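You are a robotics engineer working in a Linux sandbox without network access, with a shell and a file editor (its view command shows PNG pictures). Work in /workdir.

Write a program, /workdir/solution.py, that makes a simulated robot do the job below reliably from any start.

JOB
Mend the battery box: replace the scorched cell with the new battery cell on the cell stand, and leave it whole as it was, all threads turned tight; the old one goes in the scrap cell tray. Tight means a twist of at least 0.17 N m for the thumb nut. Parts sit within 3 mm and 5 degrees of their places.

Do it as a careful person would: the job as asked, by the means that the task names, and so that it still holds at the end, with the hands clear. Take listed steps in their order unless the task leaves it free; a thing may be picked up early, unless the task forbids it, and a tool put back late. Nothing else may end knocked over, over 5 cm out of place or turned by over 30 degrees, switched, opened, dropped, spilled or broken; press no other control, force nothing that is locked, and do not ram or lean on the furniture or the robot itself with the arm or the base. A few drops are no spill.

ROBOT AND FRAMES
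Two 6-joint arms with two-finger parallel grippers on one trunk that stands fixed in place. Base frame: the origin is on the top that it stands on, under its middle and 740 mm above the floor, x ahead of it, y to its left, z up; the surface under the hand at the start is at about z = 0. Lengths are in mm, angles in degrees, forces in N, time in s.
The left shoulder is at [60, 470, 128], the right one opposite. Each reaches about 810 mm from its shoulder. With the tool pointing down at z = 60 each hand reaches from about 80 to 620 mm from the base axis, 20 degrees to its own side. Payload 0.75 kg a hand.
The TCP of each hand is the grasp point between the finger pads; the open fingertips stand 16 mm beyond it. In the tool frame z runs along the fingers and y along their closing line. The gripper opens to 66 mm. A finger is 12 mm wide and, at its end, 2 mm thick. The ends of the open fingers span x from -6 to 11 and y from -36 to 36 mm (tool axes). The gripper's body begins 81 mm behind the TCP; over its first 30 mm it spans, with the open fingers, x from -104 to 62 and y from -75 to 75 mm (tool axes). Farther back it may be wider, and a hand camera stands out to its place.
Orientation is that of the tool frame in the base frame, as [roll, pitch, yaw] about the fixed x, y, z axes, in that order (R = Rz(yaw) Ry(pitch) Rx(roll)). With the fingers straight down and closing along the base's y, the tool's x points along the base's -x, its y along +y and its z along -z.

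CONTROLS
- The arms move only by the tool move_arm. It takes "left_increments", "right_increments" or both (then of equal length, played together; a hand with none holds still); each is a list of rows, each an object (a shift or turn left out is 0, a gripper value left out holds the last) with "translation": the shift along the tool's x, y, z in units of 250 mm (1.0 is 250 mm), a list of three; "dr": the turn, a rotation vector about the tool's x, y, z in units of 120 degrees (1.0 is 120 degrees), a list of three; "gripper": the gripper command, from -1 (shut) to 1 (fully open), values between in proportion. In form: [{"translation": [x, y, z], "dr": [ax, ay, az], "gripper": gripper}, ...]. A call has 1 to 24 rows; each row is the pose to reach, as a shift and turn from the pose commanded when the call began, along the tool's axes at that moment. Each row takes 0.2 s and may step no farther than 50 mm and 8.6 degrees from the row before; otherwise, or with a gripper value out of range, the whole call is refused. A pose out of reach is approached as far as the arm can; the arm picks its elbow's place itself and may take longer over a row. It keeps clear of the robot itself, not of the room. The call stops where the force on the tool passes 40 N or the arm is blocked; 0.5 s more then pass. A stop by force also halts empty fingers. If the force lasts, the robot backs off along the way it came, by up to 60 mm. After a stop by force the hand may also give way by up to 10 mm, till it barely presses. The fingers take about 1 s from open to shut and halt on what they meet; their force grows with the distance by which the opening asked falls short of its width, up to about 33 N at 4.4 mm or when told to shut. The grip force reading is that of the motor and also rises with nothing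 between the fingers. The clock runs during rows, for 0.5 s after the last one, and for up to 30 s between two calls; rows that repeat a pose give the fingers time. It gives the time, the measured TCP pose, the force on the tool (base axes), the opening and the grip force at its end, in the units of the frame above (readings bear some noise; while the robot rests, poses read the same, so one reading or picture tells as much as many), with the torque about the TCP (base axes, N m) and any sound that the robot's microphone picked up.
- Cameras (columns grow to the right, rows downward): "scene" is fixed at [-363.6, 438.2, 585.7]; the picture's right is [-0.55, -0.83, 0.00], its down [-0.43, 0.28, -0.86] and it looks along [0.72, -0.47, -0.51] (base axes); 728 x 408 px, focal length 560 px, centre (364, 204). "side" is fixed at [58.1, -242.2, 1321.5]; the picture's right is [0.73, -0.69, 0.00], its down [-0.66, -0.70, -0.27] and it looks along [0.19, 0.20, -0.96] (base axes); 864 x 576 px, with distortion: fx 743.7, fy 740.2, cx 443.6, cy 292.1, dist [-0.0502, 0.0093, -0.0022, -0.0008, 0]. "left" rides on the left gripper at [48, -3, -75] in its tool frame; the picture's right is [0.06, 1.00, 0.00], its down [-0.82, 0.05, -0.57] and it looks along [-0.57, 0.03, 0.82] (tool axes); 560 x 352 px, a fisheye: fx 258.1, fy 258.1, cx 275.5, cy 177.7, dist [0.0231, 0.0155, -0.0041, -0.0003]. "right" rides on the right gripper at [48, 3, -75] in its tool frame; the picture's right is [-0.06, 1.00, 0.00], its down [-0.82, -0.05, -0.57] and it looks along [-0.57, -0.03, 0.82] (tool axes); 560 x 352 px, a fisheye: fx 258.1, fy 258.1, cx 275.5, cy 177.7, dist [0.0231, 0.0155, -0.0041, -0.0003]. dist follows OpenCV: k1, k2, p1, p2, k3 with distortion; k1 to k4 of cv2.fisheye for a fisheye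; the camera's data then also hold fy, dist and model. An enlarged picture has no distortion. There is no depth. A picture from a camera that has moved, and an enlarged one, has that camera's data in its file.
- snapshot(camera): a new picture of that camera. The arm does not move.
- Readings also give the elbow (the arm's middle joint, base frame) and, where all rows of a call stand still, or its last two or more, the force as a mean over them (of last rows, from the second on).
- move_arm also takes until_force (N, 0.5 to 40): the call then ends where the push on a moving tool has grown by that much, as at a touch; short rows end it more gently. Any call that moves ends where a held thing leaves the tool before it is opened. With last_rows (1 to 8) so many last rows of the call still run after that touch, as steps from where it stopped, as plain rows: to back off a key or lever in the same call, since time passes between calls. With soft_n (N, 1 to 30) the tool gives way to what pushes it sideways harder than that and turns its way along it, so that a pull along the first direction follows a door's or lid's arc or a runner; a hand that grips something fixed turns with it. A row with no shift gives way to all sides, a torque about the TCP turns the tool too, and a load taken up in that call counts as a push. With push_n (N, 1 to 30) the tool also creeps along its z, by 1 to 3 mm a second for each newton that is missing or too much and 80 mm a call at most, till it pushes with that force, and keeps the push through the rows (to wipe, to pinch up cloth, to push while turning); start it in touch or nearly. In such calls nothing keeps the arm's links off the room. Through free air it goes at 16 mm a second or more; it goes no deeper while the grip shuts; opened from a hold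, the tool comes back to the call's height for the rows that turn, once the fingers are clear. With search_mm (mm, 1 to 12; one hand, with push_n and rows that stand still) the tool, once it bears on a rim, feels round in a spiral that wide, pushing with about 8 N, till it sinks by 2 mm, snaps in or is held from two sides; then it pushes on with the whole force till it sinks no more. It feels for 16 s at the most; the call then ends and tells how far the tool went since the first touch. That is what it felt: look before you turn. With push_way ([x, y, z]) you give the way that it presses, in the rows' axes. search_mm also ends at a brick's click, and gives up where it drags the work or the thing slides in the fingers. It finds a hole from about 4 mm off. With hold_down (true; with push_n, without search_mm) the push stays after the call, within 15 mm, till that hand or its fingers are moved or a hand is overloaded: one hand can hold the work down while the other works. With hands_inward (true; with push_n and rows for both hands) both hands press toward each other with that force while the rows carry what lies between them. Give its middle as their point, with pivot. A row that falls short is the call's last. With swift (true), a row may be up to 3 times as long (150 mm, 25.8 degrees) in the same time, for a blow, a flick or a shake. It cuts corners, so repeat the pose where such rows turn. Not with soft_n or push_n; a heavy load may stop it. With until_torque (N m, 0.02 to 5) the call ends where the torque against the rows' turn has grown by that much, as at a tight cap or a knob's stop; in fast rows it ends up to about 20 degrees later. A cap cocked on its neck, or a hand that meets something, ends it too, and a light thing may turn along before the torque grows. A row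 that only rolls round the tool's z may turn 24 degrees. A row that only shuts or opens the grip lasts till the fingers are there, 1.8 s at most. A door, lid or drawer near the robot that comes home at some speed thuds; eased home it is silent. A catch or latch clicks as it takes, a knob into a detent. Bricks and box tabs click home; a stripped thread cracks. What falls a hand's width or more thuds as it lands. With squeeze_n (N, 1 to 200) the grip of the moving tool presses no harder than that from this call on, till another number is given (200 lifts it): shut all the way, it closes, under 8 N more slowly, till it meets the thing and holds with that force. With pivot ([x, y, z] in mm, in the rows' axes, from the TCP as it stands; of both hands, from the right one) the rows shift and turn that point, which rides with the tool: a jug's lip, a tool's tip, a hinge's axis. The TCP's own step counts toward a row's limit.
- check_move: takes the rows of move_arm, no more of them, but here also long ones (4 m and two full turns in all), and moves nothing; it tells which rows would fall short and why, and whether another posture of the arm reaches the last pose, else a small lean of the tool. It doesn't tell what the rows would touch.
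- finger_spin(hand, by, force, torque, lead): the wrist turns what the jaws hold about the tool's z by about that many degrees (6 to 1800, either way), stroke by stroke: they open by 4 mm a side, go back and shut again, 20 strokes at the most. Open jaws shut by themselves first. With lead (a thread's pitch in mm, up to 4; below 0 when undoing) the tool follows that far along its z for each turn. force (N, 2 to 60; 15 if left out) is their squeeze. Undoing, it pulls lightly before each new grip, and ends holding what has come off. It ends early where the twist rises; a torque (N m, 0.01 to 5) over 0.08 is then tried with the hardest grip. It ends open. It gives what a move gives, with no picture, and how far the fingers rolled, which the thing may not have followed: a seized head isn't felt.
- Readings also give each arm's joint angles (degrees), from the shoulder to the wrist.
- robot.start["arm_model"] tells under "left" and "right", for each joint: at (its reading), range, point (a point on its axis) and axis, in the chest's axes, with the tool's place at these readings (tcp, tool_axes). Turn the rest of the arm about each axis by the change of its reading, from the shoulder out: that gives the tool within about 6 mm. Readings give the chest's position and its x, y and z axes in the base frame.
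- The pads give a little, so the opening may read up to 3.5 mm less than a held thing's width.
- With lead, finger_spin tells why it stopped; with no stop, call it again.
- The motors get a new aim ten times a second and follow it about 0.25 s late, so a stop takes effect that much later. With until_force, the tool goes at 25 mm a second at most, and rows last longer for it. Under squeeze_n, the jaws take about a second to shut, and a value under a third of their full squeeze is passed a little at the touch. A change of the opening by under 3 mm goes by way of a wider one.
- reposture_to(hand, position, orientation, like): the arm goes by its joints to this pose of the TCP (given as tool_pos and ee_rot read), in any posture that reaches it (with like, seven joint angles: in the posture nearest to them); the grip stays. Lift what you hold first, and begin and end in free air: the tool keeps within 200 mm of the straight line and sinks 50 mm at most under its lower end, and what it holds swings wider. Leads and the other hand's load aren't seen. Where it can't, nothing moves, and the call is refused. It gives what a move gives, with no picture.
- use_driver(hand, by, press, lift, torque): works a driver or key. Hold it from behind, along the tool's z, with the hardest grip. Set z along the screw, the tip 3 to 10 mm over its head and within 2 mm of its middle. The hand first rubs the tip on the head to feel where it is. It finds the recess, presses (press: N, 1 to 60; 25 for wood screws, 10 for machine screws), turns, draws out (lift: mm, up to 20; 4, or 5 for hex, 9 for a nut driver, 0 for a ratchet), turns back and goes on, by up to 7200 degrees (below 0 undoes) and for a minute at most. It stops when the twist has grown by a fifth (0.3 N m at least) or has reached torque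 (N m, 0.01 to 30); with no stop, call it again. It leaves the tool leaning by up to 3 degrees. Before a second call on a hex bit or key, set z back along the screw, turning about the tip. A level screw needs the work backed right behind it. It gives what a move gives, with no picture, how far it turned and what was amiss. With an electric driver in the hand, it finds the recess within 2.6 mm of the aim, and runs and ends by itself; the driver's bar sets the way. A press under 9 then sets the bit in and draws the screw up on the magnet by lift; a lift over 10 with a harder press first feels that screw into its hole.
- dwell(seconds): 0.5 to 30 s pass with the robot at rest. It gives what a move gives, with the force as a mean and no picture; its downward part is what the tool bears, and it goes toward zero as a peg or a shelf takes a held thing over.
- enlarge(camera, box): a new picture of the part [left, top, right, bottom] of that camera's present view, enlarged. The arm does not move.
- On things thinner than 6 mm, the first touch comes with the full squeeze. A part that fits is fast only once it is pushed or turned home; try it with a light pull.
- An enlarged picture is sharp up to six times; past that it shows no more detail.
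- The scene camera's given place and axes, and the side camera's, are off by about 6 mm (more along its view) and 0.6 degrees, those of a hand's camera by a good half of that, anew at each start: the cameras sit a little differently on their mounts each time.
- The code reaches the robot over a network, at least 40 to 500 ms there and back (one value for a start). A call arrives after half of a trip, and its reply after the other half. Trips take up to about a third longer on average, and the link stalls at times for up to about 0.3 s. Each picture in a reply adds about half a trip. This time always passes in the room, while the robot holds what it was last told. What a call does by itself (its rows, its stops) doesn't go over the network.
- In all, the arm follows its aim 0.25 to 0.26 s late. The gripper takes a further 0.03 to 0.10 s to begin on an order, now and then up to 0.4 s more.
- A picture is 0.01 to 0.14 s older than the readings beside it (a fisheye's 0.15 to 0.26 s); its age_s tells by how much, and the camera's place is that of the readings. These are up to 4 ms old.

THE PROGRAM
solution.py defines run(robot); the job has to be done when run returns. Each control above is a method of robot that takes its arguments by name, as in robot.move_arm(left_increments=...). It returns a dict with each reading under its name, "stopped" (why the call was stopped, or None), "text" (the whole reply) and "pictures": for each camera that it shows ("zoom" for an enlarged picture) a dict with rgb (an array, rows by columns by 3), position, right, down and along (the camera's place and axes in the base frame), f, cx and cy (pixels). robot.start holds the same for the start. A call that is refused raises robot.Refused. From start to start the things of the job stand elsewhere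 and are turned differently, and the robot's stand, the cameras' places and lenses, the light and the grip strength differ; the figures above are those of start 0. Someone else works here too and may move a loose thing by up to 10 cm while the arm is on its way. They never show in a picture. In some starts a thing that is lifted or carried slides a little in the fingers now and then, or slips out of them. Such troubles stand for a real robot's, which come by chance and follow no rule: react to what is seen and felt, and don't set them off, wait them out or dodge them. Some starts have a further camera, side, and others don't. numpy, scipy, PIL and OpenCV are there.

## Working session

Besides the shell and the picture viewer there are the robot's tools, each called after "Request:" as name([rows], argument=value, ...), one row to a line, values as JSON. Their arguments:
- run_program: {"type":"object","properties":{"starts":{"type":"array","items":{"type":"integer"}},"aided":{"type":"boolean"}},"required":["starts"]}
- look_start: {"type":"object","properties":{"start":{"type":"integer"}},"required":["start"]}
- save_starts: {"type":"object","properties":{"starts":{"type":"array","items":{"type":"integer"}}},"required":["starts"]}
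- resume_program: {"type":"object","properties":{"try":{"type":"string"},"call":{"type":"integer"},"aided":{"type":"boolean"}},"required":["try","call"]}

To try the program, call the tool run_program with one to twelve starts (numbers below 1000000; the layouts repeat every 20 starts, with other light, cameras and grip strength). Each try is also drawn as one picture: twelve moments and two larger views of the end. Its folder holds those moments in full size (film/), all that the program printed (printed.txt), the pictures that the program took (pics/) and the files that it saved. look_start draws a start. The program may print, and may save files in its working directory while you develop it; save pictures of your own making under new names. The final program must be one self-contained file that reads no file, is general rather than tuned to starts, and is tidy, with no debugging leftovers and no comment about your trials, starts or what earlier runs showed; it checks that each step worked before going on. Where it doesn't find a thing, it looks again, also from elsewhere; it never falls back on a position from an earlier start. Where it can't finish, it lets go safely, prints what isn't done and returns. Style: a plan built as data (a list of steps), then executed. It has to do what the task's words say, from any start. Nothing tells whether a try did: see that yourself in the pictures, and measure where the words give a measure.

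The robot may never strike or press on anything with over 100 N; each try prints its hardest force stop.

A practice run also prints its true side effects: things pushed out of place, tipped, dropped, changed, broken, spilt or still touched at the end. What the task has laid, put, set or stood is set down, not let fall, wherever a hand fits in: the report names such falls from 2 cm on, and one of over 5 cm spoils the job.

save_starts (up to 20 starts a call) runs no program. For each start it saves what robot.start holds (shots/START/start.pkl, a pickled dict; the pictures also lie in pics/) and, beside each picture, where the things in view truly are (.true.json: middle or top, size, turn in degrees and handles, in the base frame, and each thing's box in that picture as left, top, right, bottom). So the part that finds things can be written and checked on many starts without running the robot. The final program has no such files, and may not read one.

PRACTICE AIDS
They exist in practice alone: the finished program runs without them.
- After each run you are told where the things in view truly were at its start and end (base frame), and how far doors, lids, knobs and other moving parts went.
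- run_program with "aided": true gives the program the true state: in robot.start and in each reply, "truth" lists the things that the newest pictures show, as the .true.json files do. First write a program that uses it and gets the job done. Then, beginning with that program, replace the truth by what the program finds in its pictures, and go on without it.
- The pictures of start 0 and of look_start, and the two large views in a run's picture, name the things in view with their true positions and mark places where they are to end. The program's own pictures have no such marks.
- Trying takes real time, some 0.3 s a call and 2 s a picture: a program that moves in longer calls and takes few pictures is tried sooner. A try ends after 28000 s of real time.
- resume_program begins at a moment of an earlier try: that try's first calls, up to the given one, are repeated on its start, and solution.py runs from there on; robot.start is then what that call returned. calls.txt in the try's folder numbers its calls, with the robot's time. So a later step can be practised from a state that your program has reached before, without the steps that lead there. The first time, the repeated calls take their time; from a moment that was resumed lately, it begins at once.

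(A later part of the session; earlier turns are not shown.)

View /workdir/v/a.png

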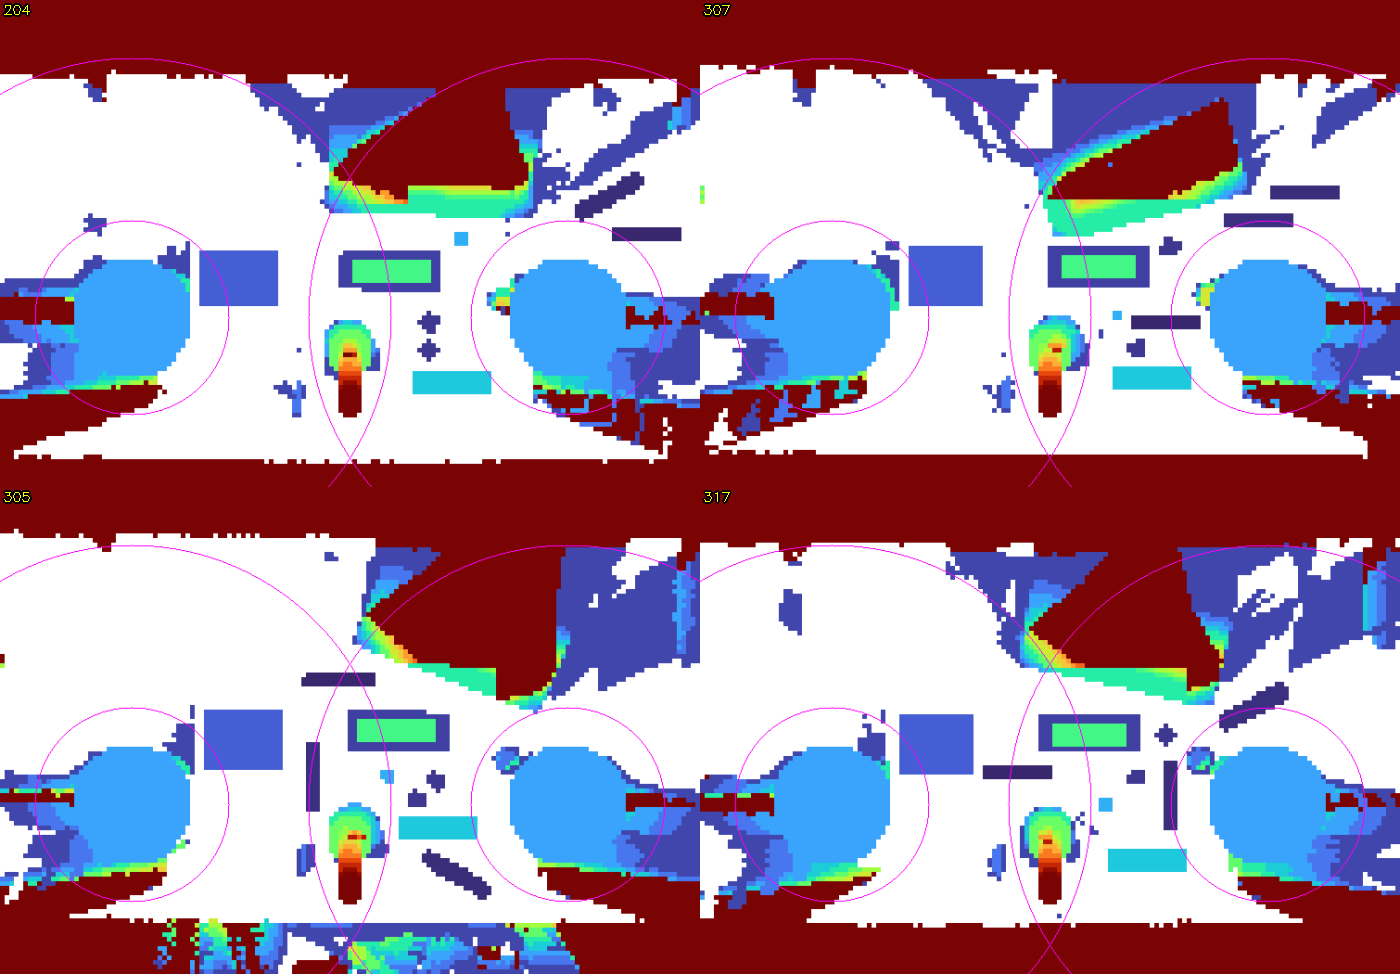

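```bash
cd /workdir/dev; ls; wc -l src/*; cat mk.sh; cat src/55_relief.py; cat src/80_plan.py
```

```text
cal.pkl
cal.py
cal10.py
debug.py
dims.py
dry.py
e1.py
e2.py
e3.py
e4.py
ed.py
geo.py
ins.py
kin.py
lg.sh
lib0.py
load.py
mc.py
mc.sh
mk.sh
mos.py
moved.py
ms.py
near.py
nuts.py
ortho.py
plot.py
rel.py
replay.py
rest.py
sh.py
show.py
src
src_022
src_024
src_030
sup.py
t1.py
t10.py
t11.py
t12.py
t13.py
t14.py
t15.py
t16.py
t17.py
t18.py
t19.py
t2.py
t20.py
t21.py
t22.py
t23.py
t24.py
t25.py
t26.py
t3.py
t30.py
t31.py
t32.py
t33.py
t34.py
t35.py
t4.py
t5.py
t6.py
t7.py
t8.py
t9.py
vis0.py
x1.py
x2.py
x3.py
x4.py
x5.py
x6.py
x7.py
x8.py
x_common.py
x_drop.py
x_reach.py
x_resume.py
x_skew.py
  109 src/10_geometry.py
  103 src/20_shapes.py
  111 src/30_parts.py
  247 src/40_vision.py
  255 src/50_arm.py
  106 src/55_relief.py
  264 src/60_bench.py
  354 src/70_skills.py
  222 src/80_plan.py
 1771 total
#!/bin/bash
# mk.sh [extra python line]  -> debug build ; mk.sh final -> clean build
cd /workdir
if [ "$1" = final ]; then cat dev/src/*.py > solution.py; else (cat dev/src/*.py dev/debug.py; echo "$1") > solution.py; fi
python3 -c "import ast;ast.parse(open('solution.py').read());exec(open('solution.py').read())" && wc -l solution.py
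# ---------------------------------------------------------------- the table

WORK_AREA = (200, 0), 420                              # middle and half width of what the hands reach
TRAVEL_HEIGHT, CARRY_HEIGHT = 90.0, 28.0               # kept over the table by the empty hand, and by a part in it
HEADROOM = 15.0                                        # kept over what stands on the table
ELBOW_ROOM, ELBOW_SLOPE = 100, 2.8                     # near the work, things are no higher than this or lean away
POLE_FOOT, POLE_RADIUS, POLE_SLOPE = 45.0, 25.0, -0.58  # the robot's own camera pole, which leans back


class Relief:
    """How high things stand on the table, on a grid."""

    STEP, CORNER, SIZE, CEILING = 10.0, np.array([-300.0, -750.0]), (105, 151), 280.0

    def __init__(self, heights=None):
        self.heights = np.full(self.SIZE, self.CEILING) if heights is None else heights

    @classmethod
    def carved(cls, views, known):
        """All but the known things. Space counts as free where the green top was seen through it."""
        levels = np.arange(0, cls.CEILING + 1, 20)
        points = lattice(*(c + cls.STEP * np.arange(n) for c, n in zip(cls.CORNER, cls.SIZE)), levels)
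        free = points[:, 2] == cls.CEILING
        for view in views:
            free[~free] = view.probe("bare", apply(inv(view.T), points[~free]))[1]
        seen, bare = sum(np.int32(view.probe("bare", apply(inv(view.T), points[::len(levels)]))) for view in views)
        free[::len(levels)] &= bare > 0.45 * seen        # shiny things mirror the top in some views
        relief = cls(levels[free.reshape(*cls.SIZE, -1).argmax(2)])
        under, near = (np.any([relief.footprint(apply(t.world, t.kind.bulk(margin))) for t in known], 0)
                       for margin in (20, ELBOW_ROOM))
        relief.heights[under] = 0
        depth = cls.STEP * (cv2.distanceTransform(np.uint8(relief.heights > 20), cv2.DIST_L2, 5) - 1)
        relief.heights[near] = np.minimum(relief.heights, np.maximum(ELBOW_SLOPE * depth, ELBOW_ROOM))[near]
        for side in (-1, 1):
            relief.heights[relief.footprint(SHOULDER * (1, side, 1) + outline([Round(125, 0)], SHOULDER, 30)[0])] = 60
        for z in range(40, 320, 20):
            radius = POLE_RADIUS if z > 100 else POLE_FOOT
            relief.stand(outline([Round(radius, z + radius / 2, x=POLE_SLOPE * max(z - 80, 0))], np.zeros(3), 9)[0])
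        return relief

    def footprint(self, points):
        mask = np.zeros(self.SIZE, np.uint8)
        cells = np.round((points[:, :2] - self.CORNER) / self.STEP)[:, ::-1].astype(np.int32)
        return cv2.fillConvexPoly(mask, cv2.convexHull(cells), 1) > 0

    def stand(self, points):
        self.heights = np.maximum(self.heights, self.footprint(points) * points[:, 2].max())

    def furnished(self, things, margin):
        """With these things standing on it, and all made wider by the margin."""
        relief = Relief(self.heights)
        for thing in things:
            relief.stand(apply(thing.world, thing.kind.bulk()))
        size = 2 * int(margin / self.STEP) + 1
        return Relief(cv2.dilate(relief.heights, cv2.getStructuringElement(cv2.MORPH_ELLIPSE, (size, size))))

    def at(self, points):
        cells = np.clip(np.round((points[..., :2] - self.CORNER) / self.STEP).astype(int), 0, np.subtract(self.SIZE, 1))
        return self.heights[cells[..., 0], cells[..., 1]]

    def clearance(self, points):
        """How far the points lie above what stands on the table."""
        heights = self.at(points)
        return np.where(heights > 0, points[..., 2] - heights, 1e3).min(-1)


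def route(arm, goal, bulk, relief):
    """The cheapest way from above the tool to above the goal, as its cost and its waypoints. Height is costly."""
    level, step, slope = (CARRY_HEIGHT, 14, 3.3) if arm.held else (TRAVEL_HEIGHT, 22, 1.5)
    length, change = norm(goal[:2, 3] - arm.tool[:2, 3]), np.subtract(arm.polar(goal), arm.polar(arm.tool))
    leans = np.array([untwist(inv(pointing_down(T[:3, 3], heading_of(T))) @ T) for T in (arm.tool, goal)])
    last = 1 + int(max(length / step, abs(change[1] + change[2]) / 10, norm(leans).sum() / 10))
    detours = lattice(np.roll(np.arange(-14, 6), -14) * step, np.roll(np.arange(-7, 8), -7) * 9)
    low = np.minimum(relief.furnished([], 20).heights, BOX.height)      # tall things may be passed closely at the ends
    reliefs = [Relief(np.maximum(relief.furnished([], margin).heights, low)) for margin in (0, 10, 20)]
    stages, cost = [], np.where(detours.any(1), np.inf, 0)
    for i in range(last + 1):
        knot, inward = arm.polar(arm.tool) + change * i / last, min(i, last - i)
        relief, floor = reliefs[min(inward, 2)], min(level, 20 + 2 * length * inward / last)
        lean = twist(np.maximum(1 - 10 * np.array([i, last - i]) / (norm(leans) + 1e-9), 0) @ leans)
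        distance, heading = knot[0] + detours[:, 0], knot[1] + knot[2] + detours[:, 1]
        place = complex(*arm.shoulder[:2]) + distance * np.exp(1j * RAD * knot[1])
        x, y, z = apply(pointing_down((0, 0, 0), 0) @ lean, bulk).T
        points = place[:, None] + np.exp(1j * RAD * heading)[:, None] * (x + 1j * y)
        top = np.sqrt(np.maximum((UPPER_ARM + FOREARM - 12) ** 2 - distance ** 2, 0)) + SHOULDER[2] - HAND
        need = HEADROOM - relief.clearance(np.stack([points.real, points.imag, z + 0 * points.real], -1))
        need = np.maximum(need, np.minimum(floor - z.min(), np.maximum(top, 20 - z.min())))
        price = 1 + (np.maximum(need + z.min() - level, 0) / 50) ** 2 + np.maximum(need - top, 0) + np.maximum(200 - distance, 0)
        came_from = None
        if stages:
            gaps = np.hypot(abs(place[:, None] - stages[-1][0]), 1.2 * (heading[:, None] - stages[-1][1]))
            costs = np.where(gaps < 2.3 * step, gaps * price[:, None] + cost, np.inf)
            came_from, cost = costs.argmin(1), costs.min(1)
        stages.append((place, heading, need, lean, came_from))
    poses, i = [], 0
    for place, heading, need, lean, came_from in stages[::-1]:
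        poses.insert(0, pointing_down((place[i].real, place[i].imag, need[i]), heading[i]) @ lean)
        i = i if came_from is None else came_from[i]
    path = np.array(poses)[:, :3, 3]
    path[[0, -1], 2] = np.maximum(path[[0, -1], 2], (arm.tool[2, 3], goal[2, 3]))
    along = np.r_[0, np.cumsum(norm(np.diff(path[:, :2], axis=0)))]
    arch = np.minimum(np.maximum.accumulate(path[:, 2]), np.maximum.accumulate(path[::-1, 2])[::-1])
    heights = (arch - slope * abs(along - along[:, None])).max(1)
    return cost[0], [at_height(T, z) for T, z in zip(poses, heights)]


# ---------------------------------------------------------------- the steps of the job
# Each step can be run again after a trouble: it goes on from the state that the bench is in.

def raise_hands(bench):
    for arm in bench.arms:
        distance, bearing, swivel = arm.polar(arm.tool)
        arm.move(arm.from_polar(min(distance, 380), bearing, swivel, arm.home[2, 3]), opening=66)
    withdraw(bench)


def withdraw(bench):
    for arm in bench.arms:
        bench.travel(arm, arm.home)


def box_views(bench):
    """Ever more pictures that may show the box."""
    fixed = [name for name in ("scene", "side") if name in bench.robot.start["pictures"]]
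    for name in fixed:
        yield View(bench.robot.snapshot(camera=name)["pictures"][name])
    for arm in bench.arms:
        for station in arm.stations:
            bench.travel(arm, station, 66)
            yield arm.picture(lattice((-400, 40), (-250, 250), [200]), 1)


def find_box(bench, box):
    for view in box_views(bench):
        fits = [Fit(view, BOX.shapes, inv(view.T) @ T, np.diag(np.square([9, 9, 3, 0.5, 0.5, 6])), step=4)
                for _, T in search(BOX, view, *WORK_AREA, count=24)]
        best = max((fit for fit in fits if fit.count > 200), key=lambda fit: fit.support, default=None)
        if best and best.support > 0.65:
            T = view.T @ best.T
            return bench.note(box, "fixed", flat(*T[:2, 3], wrap(yaw_of(T), 180)))
    raise Trouble("the battery box is not seen")


def look_around(bench, box):
    """Each hand looks over the table from above, and learns its coarse errors from the sight of the box."""
    bench.overviews.clear()
    for arm in bench.arms:
        arm.errors[:] = 0
        bench.belief.reset(arm, np.diag(ARM_SIGMA ** 2))
        bench.use(arm)
        bench.sight_fingers(arm)
        distance, bearing, _ = arm.polar(box.T)
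        bench.travel(arm, arm.from_polar(max(distance - 200, 210), bearing, 0, arm.home[2, 3]), 66)
        if not (bench.look(arm, box, margin=1.8) and bench.look(arm, box)):
            raise Trouble(f"the {arm.name} hand does not see the box")
        for station in arm.stations:
            bench.travel(arm, station)
            bench.overview(arm)
            if abs(wrap(bearing - arm.polar(station)[1])) < 30:
                bench.look(arm, box)
    bench.relief = Relief.carved(bench.overview_pictures(), [box])


def calibrate(bench, box):
    """Each hand looks at the box from near by, in several postures."""
    for arm in bench.arms:
        bench.use(arm)
        seen = []
        for x, y, z, heading in ((0, -120, 220, 90), (-15, -60, 190, 30), (10, -80, 180, 120), (0, -70, 165, 90)):
            G = box.T @ pointing_down((x, y * arm.side, z), heading * arm.side)
            while not reaches(arm, G, 10) and arm.polar(G)[0] > 400:
                G = pose(-15 * rot_z(arm.polar(G)[1])[:, 0]) @ G
            bench.travel(arm, G, 66)
            seen.append(bench.look(arm, box))
            bench.overview(arm)
        if sum(seen) < 3:
            raise Trouble(f"the {arm.name} hand loses sight of the box")


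def take_stock(bench, box, *loose):
    """Notes the parts of the box, finds the loose things, and maps what else stands on the table."""
    views = bench.overview_pictures()
    bench.relief = Relief.carved(views, [box])
    for thing in loose:
        if not thing.place and not bench.find_in(thing, views, *WORK_AREA, []):
            bench.find(thing)
    bench.relief = Relief.carved(views, [box, *loose])
    bench.note(box, None)
    bench.note(bench.nest, "fixed", box.T)
    for thing in bench.things.values():
        if thing.seat is not None:
            seat = at_height(thing.seat, HOOD_TOP) if thing.kind is NUT else thing.seat
            bench.note(thing, "box", box.T @ seat, DRIFT["box"][0])


def take_off(bench, part):
    if part.place != "table":
        park(bench, bring(bench, part, bench.arms))


def tell_scorched(bench, old, new):
    """The scorched cell is the one whose sleeve is no longer purple."""
    arm = bench.nearest_arm(bench.nest.T)
    bench.use(arm)
    sleeves = np.array([apply(bench.carrier.T @ T, lattice((-3, 3), (-3, 3), (25, 32, 39, 46))) for T in POCKETS])
    counts = np.zeros((2, len(POCKETS)))
    for x, y, z, heading in ((-40, -25, 150, 20), (-60, -60, 160, 50), (60, -60, 160, 130)):
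        bench.travel(arm, bench.nest.T @ pointing_down((x, y * arm.side, z), heading * arm.side), 66)
        bench.expect(arm, bench.carrier)
        view = arm.picture(apply(inv(arm.tool), sleeves.reshape(-1, 3)))
        counts += np.sum(view.probe("purple", apply(inv(view.T), sleeves)), 2)
        purple = counts[1] / np.maximum(counts[0], 1)
        worst, next_worst = np.argsort(purple)[:2]
        if counts[0].min() >= 8 and purple[worst] < purple[next_worst] - 0.3:
            old.seat = new.seat = POCKETS[worst]
            bench.note(bench.things[f"cell {worst}"], None)
            return bench.note(old, "box", bench.seat_of(old), DRIFT["box"][0])
    raise Trouble("no cell looks scorched")


def scrap(bench, cell, tray):
    def spot():
        ways = holds(arm, cell.kind, raised(tray.T, TRAY_FLOOR), bench.standing(0, [tray]), [inv(cell.T)], True)
        if not ways:
            park(bench, arm)
            raise Trouble(f"the {cell.name} cannot be taken to the tray as it is held")
        return ways[0].T

    if not tray.place:
        bench.find(tray)
    arm = bring(bench, cell, [arm for arm in bench.arms if holds(arm, OLD_CELL, tray.T, bench.relief)])
    bench.travel(arm, raised(spot(), 80) @ inv(cell.T) @ pose((40, 0, 0)))
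    bench.expect(arm, tray)
    set_down(bench, arm, spot(), "tray")


def put_in(bench, part):
    if not part.place:
        bench.find(part)
    if part.place != "box" or not sits(bench, part):
        arms = [arm for arm in bench.arms if reaches_seat(bench, arm, part)]
        insert(bench, bring(bench, part, arms, neatly=True), part)
        if not sits(bench, part):
            raise Trouble(f"the {part.name} does not sit in its place")


def screw_down(bench, nut):
    if nut.place != "box":
        put_in(bench, nut)
    run_down(bench, bench.nearest_arm(nut.T), nut)


def tighten(bench, nut):
    if nut.place != "box":
        screw_down(bench, nut)
    arm = bench.nearest_arm(nut.T)
    if not twist_tight(bench, arm, nut):
        run_down(bench, arm, nut)
        raise Trouble(f"the {nut.name} is not tight yet")
    if not sits(bench, nut, HOOD_TOP):
        raise Trouble(f"the {nut.name} does not sit on the hood")


def lay_aside(bench):
    for arm in bench.arms:
        if arm.held:
            park(bench, arm)


def open_hands(bench):
    for arm in bench.arms:
        if arm.held:
            bench.note(arm.held, None)
        arm.grip(arm.opening + 12)


PLAN = [
    ("raise the hands", raise_hands),
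    ("find the battery box", find_box, "box"),
    ("look over the table", look_around, "box"),
    ("set the hands true by the box", calibrate, "box"),
    ("find the new cell and the scrap tray", take_stock, "box", "tray", "new cell"),
    ("take off the left thumb nut", take_off, "left nut"),
    ("take off the right thumb nut", take_off, "right nut"),
    ("take off the hood", take_off, "hood"),
    ("take off the board", take_off, "board"),
    ("take off the contact bar", take_off, "bar"),
    ("take off the spacer", take_off, "spacer"),
    ("tell which cell is scorched", tell_scorched, "scorched cell", "new cell"),
    ("put the scorched cell in the scrap tray", scrap, "scorched cell", "tray"),
    ("put in the new cell", put_in, "new cell"),
    ("put back the spacer", put_in, "spacer"),
    ("put back the contact bar", put_in, "bar"),
    ("put back the board", put_in, "board"),
    ("put back the hood", put_in, "hood"),
    ("put on the right thumb nut", put_in, "right nut"),
    ("screw down the right thumb nut", screw_down, "right nut"),
    ("put on the left thumb nut", put_in, "left nut"),
    ("screw down the left thumb nut", screw_down, "left nut"),
    ("tighten the left thumb nut", tighten, "left nut"),
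    ("tighten the right thumb nut", tighten, "right nut"),
    ("take the hands clear", withdraw),
]
RETREAT = [("set down what is held", lay_aside), ("open the hands", open_hands), ("take the hands clear", withdraw)]
ATTEMPTS = 6


def attempt(bench, title, action, *names):
    for _ in range(ATTEMPTS):
        try:
            action(bench, *(bench.things[name] for name in names))
            return True
        except Trouble as trouble:
            print(f"{title}: {trouble}")
            if isinstance(trouble, Slip):
                bench.note(trouble.thing, None)
    return False


def run(robot):
    bench = Bench(robot)
    for done, step in enumerate(PLAN):
        if not attempt(bench, *step):
            for last_step in RETREAT:
                attempt(bench, *last_step)
            print("Not done:", "; ".join(title for title, *_ in PLAN[done:-1]))
            return
    print("Done: the cell is replaced, the box closed and both nuts are tight.")
```

```bash
cd /workdir/dev; cat src/70_skills.py
```

```text
# ---------------------------------------------------------------- picking and placing

STEP_BACK = pose((23.5, 0, 0))          # from a grip to where the hand's camera has all of the part in view
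Hold = namedtuple("Hold", "overlap rank strain arm T grip")


def plain_grip(arm, kind, offset=FINGERTIPS[0]):
    """The tool's pose in the frame of a part that it grips, with the part's middle at the tool's x = offset."""
    heading = 90 if kind.lean else 90 * arm.side
    return pointing_down((0, 0, kind.grip), heading, kind.lean) @ pose((-offset, 0, -FINGERTIPS[2]))


def reaches(arm, G, lift):
    """Whether the hand gets to G and above it, clear of its own shoulder and with its wrist well bent."""
    distance, bearing, swivel = arm.polar(G @ pose((0, 0, -HAND / 2)))
    postures = (arm.solve(pose((*8 * rot_z(bearing)[:2, 0], dz)) @ G) for dz in (0, lift))
    return (abs(swivel) < 150 and distance > min(140 + abs(swivel), 180) - max(G[2, 3] - 20, 0) / 3
            and all(q is not None and q[4] > 28 and abs(q[3]) < 75 for q in postures))


def reaches_seat(bench, arm, thing):
    G = bench.seat_of(thing) @ plain_grip(arm, thing.kind.upright)
    return reaches(arm, G, ROD_TOP + HEADROOM - thing.seat[2, 3])


def holds(arm, kind, T, relief, grips=None, any_turn=False):
    """Ways to hold a part at T with one of these grips, the roomiest first. A round part counts as turned any way."""
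    grips, wider, found = grips or [plain_grip(arm, kind)], relief.furnished([], 10), []
    for (rank, grip), turn in product(enumerate(grips), range(0, 360, 20 if kind.round or any_turn else 360)):
        G = T @ flat(0, 0, turn) @ grip
        if all(reaches(arm, G @ back, kind.height - kind.grip + 32) for back in (pose(), STEP_BACK)):
            hand = apply(G, hand_bulk(kind.least_gape))
            overlap = np.maximum(relief.at(hand) - hand[:, 2], 0).sum()
            strain = abs(arm.polar(G)[2]) / 50 - min(wider.clearance(apply(G, hand_bulk(kind.gape))), 10)
            found.append(Hold(overlap, rank, strain, arm, T @ flat(0, 0, turn), grip))
    return sorted(found, key=lambda hold: hold[:3])


def glide(arm, G, heights):
    """Goes in stages to these heights over G; tells whether the way was free."""
    for height in heights:
        arm.move(raised(G, height), pace=max(3, abs(arm.tool[2, 3] - G[2, 3] - height) / 5))
        if arm.tool[2, 3] > G[2, 3] + height + 5 and arm.push > 6:
            arm.relax()
            arm.forget_command()
            return False
    return True


def press(arm, G, heights):
    """Goes down in stages until the hand bears on something; tells whether it does."""
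    free = arm.push
    for height in heights:
        arm.move(raised(G, height), pace=3, touching=True)
        lag = arm.tool[2, 3] - G[2, 3] - height
        if lag > 3.5 or lag > 0.6 and arm.push > free + 4:
            return True
    return False


def settle(arm, G):
    """Goes down the last millimetres in small steps, as the joints stick and slip, and stays there."""
    for _ in range(10):
        gap = arm.tool[2, 3] - G[2, 3]
        if gap < 0.7 or arm.push > 12:
            break
        arm.sink(max(0.6, gap / 3))
    arm.relax()


def hover(bench, arm, thing, grip):
    """Brings the open hand over the thing, so that its camera has it in plain view."""
    kind = thing.kind
    bench.use(arm)
    bench.travel(arm, raised(thing.T @ grip @ STEP_BACK, kind.height - kind.grip + 30), kind.gape)


def straddle(bench, arm, thing, grip):
    """Brings the open fingers round the thing."""
    kind = thing.kind
    above, slack = kind.height - kind.grip + 20, np.array([1.5 if kind.round else 3, 1.5, kind.slack])
    hover(bench, arm, thing, grip)
    bench.expect(arm, thing)
    if thing.place != "box" and bench.standing(10, [thing]).clearance(apply(thing.T @ grip, hand_bulk(kind.gape))) < 0:
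        arm.grip(kind.least_gape)
    for extra in (0, 0.2, 0.4, 0.8):
        if glide(arm, thing.T @ grip, (above, 14, 8, 3.5)):
            settle(arm, thing.T @ grip)
        bench.expect(arm, thing)
        if (abs(inv(thing.T @ grip) @ arm.tool)[:3, 3] < slack + extra).all():
            return
        above = 20
    raise Trouble(f"the hand does not come to rest at the {thing.name}")


def take_hold(bench, arm, thing):
    arm.grip(0)
    if abs(arm.opening + 1.3 - thing.kind.width) > 1.5:
        arm.grip(thing.kind.gape)
        raise Trouble(f"the grip on the {thing.name} has the wrong width")
    held = inv(arm.tool) @ thing.T
    held[1, 3] = 0
    if thing.kind.lean:
        righted = thing.kind.lies[thing.kind.lies.index(thing.kind) - 1]
        held, thing.kind, thing.awry = held @ thing.kind.frame @ inv(righted.frame), righted, True
    bench.note(thing, "hand", held, [0.5, 1, 1, 1, 1, 1], arm)


def let_go(bench, arm, place, T, sigma):
    thing = arm.held
    arm.relax()
    bench.note(thing, place, T, sigma)
    arm.grip(thing.kind.gape)
    arm.move(raised(arm.tool, T[2, 3] + thing.kind.height + 22 - apply(arm.tool, FINGERTIPS)[2]), pace=8)


def sees_held(bench, arm, *others):
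    return any(bench.look(arm, *others, arm.held, margin=margin) for margin in (1.25, 1.8))


def look_in_hand(bench, arm, *others):
    if not sees_held(bench, arm, *others):
        arm.held.awry = True
        raise Trouble(f"the {arm.held.name} is not seen as it was gripped")


def pick_up(bench, thing, arms):
    """Takes a thing off the table, with one of these hands if it can. Each miss calls for another grip."""
    kind, relief = thing.kind, bench.standing(0, [thing])
    if not kind.grip:
        raise Trouble(f"the {thing.name} lies upside down")
    ways = [hold for arm in bench.arms for hold in
            holds(arm, kind, thing.T, relief, [skew @ plain_grip(arm, kind) for skew in [pose(), *kind.skews()]])]
    if not ways:
        raise Trouble(f"no hand reaches the {thing.name}")
    ways.sort(key=lambda way: ((way.overlap + 20) * (1 + (way.rank > 0) + 2 * (way.arm not in arms)),
                               way.rank, way.arm.polar(thing.T)[0]))
    hold = ways[thing.misses % len(ways)]
    thing.misses += 1
    bench.note(thing, thing.place, hold.T, [2, 2, 0.1, 0.1, 0.1, 1])
    straddle(bench, hold.arm, thing, hold.grip)
    take_hold(bench, hold.arm, thing)
    thing.awry |= hold.rank > 0
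    hold.arm.move(raised(hold.arm.tool, 20), pace=6)
    look_in_hand(bench, hold.arm)


def take_out(bench, thing, arms):
    able = [arm for arm in bench.arms if reaches_seat(bench, arm, thing)]
    if not able:
        raise Trouble(f"no hand reaches the {thing.name}")
    arm = min(able, key=lambda a: (a not in arms, a.polar(thing.T)[0]))
    (unscrew if thing.kind is NUT else draw_out)(bench, arm, thing)


def draw_out(bench, arm, thing):
    """Lifts a part off the rods or out of its pocket, and gives way if it jams."""
    straddle(bench, arm, thing, plain_grip(arm, thing.kind))
    gap = max(thing.T[2, 3] - bench.seat_of(thing)[2, 3], 0)
    take_hold(bench, arm, thing)
    G = bench.seat_of(thing) @ inv(thing.T) if gap > 4 else raised(arm.tool, -gap)
    for height in np.arange(gap + 4, thing.entry + 14, 7):
        arm.move(raised(G, height), pace=3, touching=True)
        if G[2, 3] + height - arm.tool[2, 3] > 5 and arm.push < -8:
            press(arm, G, np.arange(arm.tool[2, 3] - G[2, 3], -5, -4))
            let_go(bench, arm, "box", bench.seat_of(thing), DRIFT["box"][1])
            raise Trouble(f"the {thing.name} jams")
    arm.move(raised(G, ROD_TOP + HEADROOM - thing.seat[2, 3]), pace=8)
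    look_in_hand(bench, arm)


def free_spot(bench, arm, taker):
    """Where on the bare table the arm can leave its part for the taker: near the box but out of the way of the work."""
    kind, grip, arms = arm.held.kind, inv(arm.held.T), {arm, taker}
    tight, snug, wide = (bench.standing(margin) for margin in (0, 10, 20))
    places = lattice(np.arange(-160, 520, 10), np.arange(-660, 661, 10), [0])
    spans = {a: norm(places[:, :2] - a.shoulder[:2]) for a in bench.arms}
    cost = {NUT: 2, HOOD: 0.2}.get(kind, 0.8) * norm(places - bench.nest.T[:3, 3])
    cost += sum(np.interp(spans[a], (210, 280, 480, 560), (200, 0, 80, 220)) for a in arms)
    cost += sum(np.maximum(640 - spans[a], 0) for a in bench.arms if a not in arms)
    cost += sum(6 * np.maximum(70 + kind.half[1] - norm(places - t.T[:3, 3]), 0)
                for t in bench.things.values() if t.place == "table" and t.kind is NEW_CELL)
    options, rated = [], []
    for turn in [0] if kind.round else range(-180, 180, 30):
        foot = apply(flat(0, 0, turn), kind.bulk(12)[::2])
        bare = (snug.at(places[:, None] + foot).max(1) == 0) & np.all([abs(spans[a] - 385) < 175 for a in arms], 0)
        options += [(cost[i] + 0.4 * abs(turn), *places[i, :2], turn) for i in np.flatnonzero(bare)]
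    options.sort()
    for cost, x, y, turn in options[:250] + options[250::5]:
        if len(rated) > 30 or any(total < cost + 150 or norm(T[:2, 3] - (x, y)) < 50 for total, T in rated):
            continue
        both = holds(arm, kind, flat(x, y, turn), tight, [grip])[:1] + holds(taker, kind, flat(x, y, turn), tight)[:1]
        hands = [apply(hold.T @ hold.grip, hand_bulk(kind.gape)) for hold in both]
        if len(both) == 2 and all(snug.clearance(hand) > 0 and wide.clearance(hand) > -20 for hand in hands):
            rated.append((cost + 0.3 * bench.route(arm, raised(both[0].T, CARRY_HEIGHT) @ grip)[0], both[0].T))
    if not rated:
        raise Trouble(f"there is no room on the table for the {arm.held.name}")
    return min(rated, key=lambda r: r[0])[1]


def set_down(bench, arm, spot, place="table"):
    """Lowers the held part till it bears; by feel alone if it is not seen how it sits in the fingers."""
    thing = arm.held
    bench.travel(arm, raised(spot, 30) @ inv(thing.T))
    seen = sees_held(bench, arm)
    G, heights = spot @ inv(thing.T), (22, 15, 9) if seen else (26,)
    bears = not glide(arm, G, heights) or press(arm, G, np.arange(heights[-1] - 4.5, -14, -2.5))
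    if not bears or seen and thing.world[2, 3] > spot[2, 3] + 6:
        bench.relief.stand(apply(spot, thing.kind.bulk() * (1, 1, 0.2)))
        raise Trouble(f"the {thing.name} does not meet the {place} where it should")
    let_go(bench, arm, place, flat(*thing.world[:2, 3], yaw_of(thing.world), spot[2, 3]), [2, 2, 0.1, 0.1, 0.1, 1])
    bench.expect(arm, thing)


def park(bench, arm, taker=None):
    set_down(bench, arm, free_spot(bench, arm, taker or arm))


def bring(bench, thing, arms, neatly=False):
    """Gets the thing into one of these hands, by way of the table if it takes another hand or grip."""
    if not arms:
        raise Trouble(f"no hand reaches the place for the {thing.name}")
    for _ in range(10):
        if thing.holder in arms and not (neatly and thing.awry):
            return thing.holder
        if thing.holder:
            park(bench, thing.holder, thing.holder if thing.holder in arms else arms[0])
        elif thing.place:
            (take_out if thing.place == "box" else pick_up)(bench, thing, arms)
        else:
            bench.find(thing)
    raise Trouble(f"no good grip on the {thing.name} is to be had")


def sight_rods(bench, arm, thing):
    """Holds the part aside, so that one picture shows both it and where it has to go."""
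    over = at_height(bench.seat_of(thing), ROD_TOP + HEADROOM + 4) @ inv(thing.T)
    aside = (-22 * (thing.kind is NUT), 0, 0) if thing.kind.round else (35, 3.5 * thing.kind.half[0] * arm.side, 0)
    bench.travel(arm, over @ pose(aside))
    look_in_hand(bench, arm)
    if not bench.look(arm, bench.nest, *[bench.things["hood"]] * (thing.kind is NUT), bench.carrier, margin=1.05):
        raise Trouble("the carrier is not seen in its nest")
    arm.move(at_height(bench.seat_of(thing), ROD_TOP + HEADROOM + 4) @ inv(thing.T), pace=12)


def rock(bench, arm, G):
    """Works a part that has caught on the rods to and fro under a light push, and presses on toward G."""
    height = arm.tool[2, 3] - G[2, 3] - 2.5
    for sway in (1.5, -1.5, 0):
        arm.move(pose(sway * bench.carrier.T[:3, 1]) @ raised(G, height), pace=0.7, touching=True)
    arm.relax()
    press(arm, G, np.r_[np.arange(height - 1.5, 0, -5), -2, -5, -8])


def insert(bench, arm, thing):
    """Lowers a held part to its seat; where it catches on the way, it is eased off and tried a little aside."""
    gap = entry = thing.entry
    sight_rods(bench, arm, thing)
    glide(arm, bench.seat_of(thing) @ inv(thing.T), [entry + 21, entry + 15])
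    look_in_hand(bench, arm, bench.nest)
    for aside in np.array([(0, 0), (0, 0), (0, -1), (0, 1), (-1, 0), (1, 0), (0, 0)]):
        G = flat(*aside * (1.3 if gap > entry - 3 else 0.8), 0) @ bench.seat_of(thing) @ inv(thing.T)
        if norm(G[:2, 3] - arm.tool[:2, 3]) > 6:
            break
        glide(arm, G, gap + np.array([9, 5.5, 2.5]))
        press(arm, G, np.r_[np.arange(gap - 1.5, 0, -5), -2, -5, -8])
        if not thing.kind.round and 5 < arm.tool[2, 3] - G[2, 3] < entry - 4:
            rock(bench, arm, G)
        look_in_hand(bench, arm, bench.nest)
        gap = thing.world[2, 3] - bench.seat_of(thing)[2, 3]
        if gap < min(0.62 * entry, 5):
            return let_go(bench, arm, "box", bench.seat_of(thing), DRIFT["box"][0])
    raise Trouble(f"the {thing.name} does not go in")


def sits(bench, thing, height=None):
    """Whether a part of the box is seen in its place."""
    seat = bench.seat_of(thing) if height is None else at_height(bench.seat_of(thing), height)
    arm = min(bench.arms, key=lambda a: (not reaches_seat(bench, a, thing), norm(a.tool[:3, 3] - seat[:3, 3])))
    hover(bench, arm, thing, plain_grip(arm, thing.kind))
    if not bench.look(arm, bench.nest, thing):
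        return False
    miss = inv(seat) @ thing.T
    return norm(miss[:2, 3]) < 3 and miss[2, 3] < 3.5 and tilt_of(miss) < 5


# ---------------------------------------------------------------- the thumb nuts

STROKE, NUT_GAPE = 234.0, 34.0
TIGHT, TIGHT_ENOUGH = 0.27, 0.21        # N m: the twist aimed at, and the least accepted where the fingers slip


def regrip(arm, swivel):
    """Lets go of the nut, turns the hand to this angle from the middle of its range, and grips again."""
    arm.roll(swivel - arm.side * arm.command[5], jaws=(NUT_GAPE, 0))
    if abs(arm.opening + 1 - NUT.width) > 2:
        arm.grip(NUT.gape)
        raise Trouble("the fingers have missed the nut")


def unscrew(bench, arm, nut):
    hood = bench.things["hood"]
    straddle(bench, arm, nut, plain_grip(arm, NUT, 0))
    swivel = arm.side * arm.command[5]
    turns = (bench.seat_of(nut)[2, 3] - nut.T[2, 3]) / THREAD_PITCH
    for stroke in range(int(np.ceil((max(turns, 0.5) + 0.7) * 360 / STROKE))):
        regrip(arm, STROKE / 2)
        arm.roll(-STROKE, lead=THREAD_PITCH * (stroke * STROKE < turns * 360))
    regrip(arm, swivel + 60)
    arm.roll(-60)
    bench.note(nut, "box", bench.seat_of(nut))
    take_hold(bench, arm, nut)
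    G = arm.tool
    glide(arm, G, (4, 8))
    if not bench.look(arm, hood) or apply(hood.T @ inv(hood.seat), nut.seat[:3, 3])[2] > nut.seat[2, 3] + 2.5:
        press(arm, G, (4, 0, -3))
        let_go(bench, arm, "box", nut.world, DRIFT["box"][1])
        raise Trouble(f"the {nut.name} has not come off")
    glide(arm, G, [25])
    look_in_hand(bench, arm)


def run_down(bench, arm, nut):
    """Spins the nut down till it bears on the hood, the last turn slowly."""
    straddle(bench, arm, nut, plain_grip(arm, NUT, 0))
    turns = (nut.T[2, 3] - HOOD_TOP) / THREAD_PITCH
    while turns > -2.5:
        regrip(arm, -STROKE / 2)
        turns -= STROKE / 360
        if arm.roll(STROKE, 23.5 if turns > 0.8 else 11.2, THREAD_PITCH * (turns > 0), until_torque=0.08):
            arm.roll(-arm.side * arm.command[5], jaws=(NUT.gape, None))
            return bench.note(nut, "box", at_height(bench.seat_of(nut), HOOD_TOP), [0.6, 0.6, 1.5, 0.2, 0.2, 0])
    arm.grip(NUT.gape)
    raise Trouble(f"the {nut.name} does not run down")


def twist_tight(bench, arm, nut):
    """Turns on in small steps until the wrist's torque, less its friction, shows the nut tight."""
    straddle(bench, arm, nut, plain_grip(arm, NUT, 2.5))
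    arm.roll(-30)
    idle = []
    for _ in range(6):
        arm.roll(3)
        idle.append(arm.torque)
    regrip(arm, arm.side * arm.command[5])
    twists = [0, 0]
    while sorted(twists)[-2] < TIGHT and len(twists) < 16 and arm.opening > NUT.width - 2:
        arm.roll(1 if twists[-1] > TIGHT else 3)
        twists.append(arm.torque - np.median(idle))
    arm.grip(NUT.gape)
    arm.move(raised(arm.tool, 35), pace=8)
    return sorted(twists)[-2] >= TIGHT_ENOUGH
```

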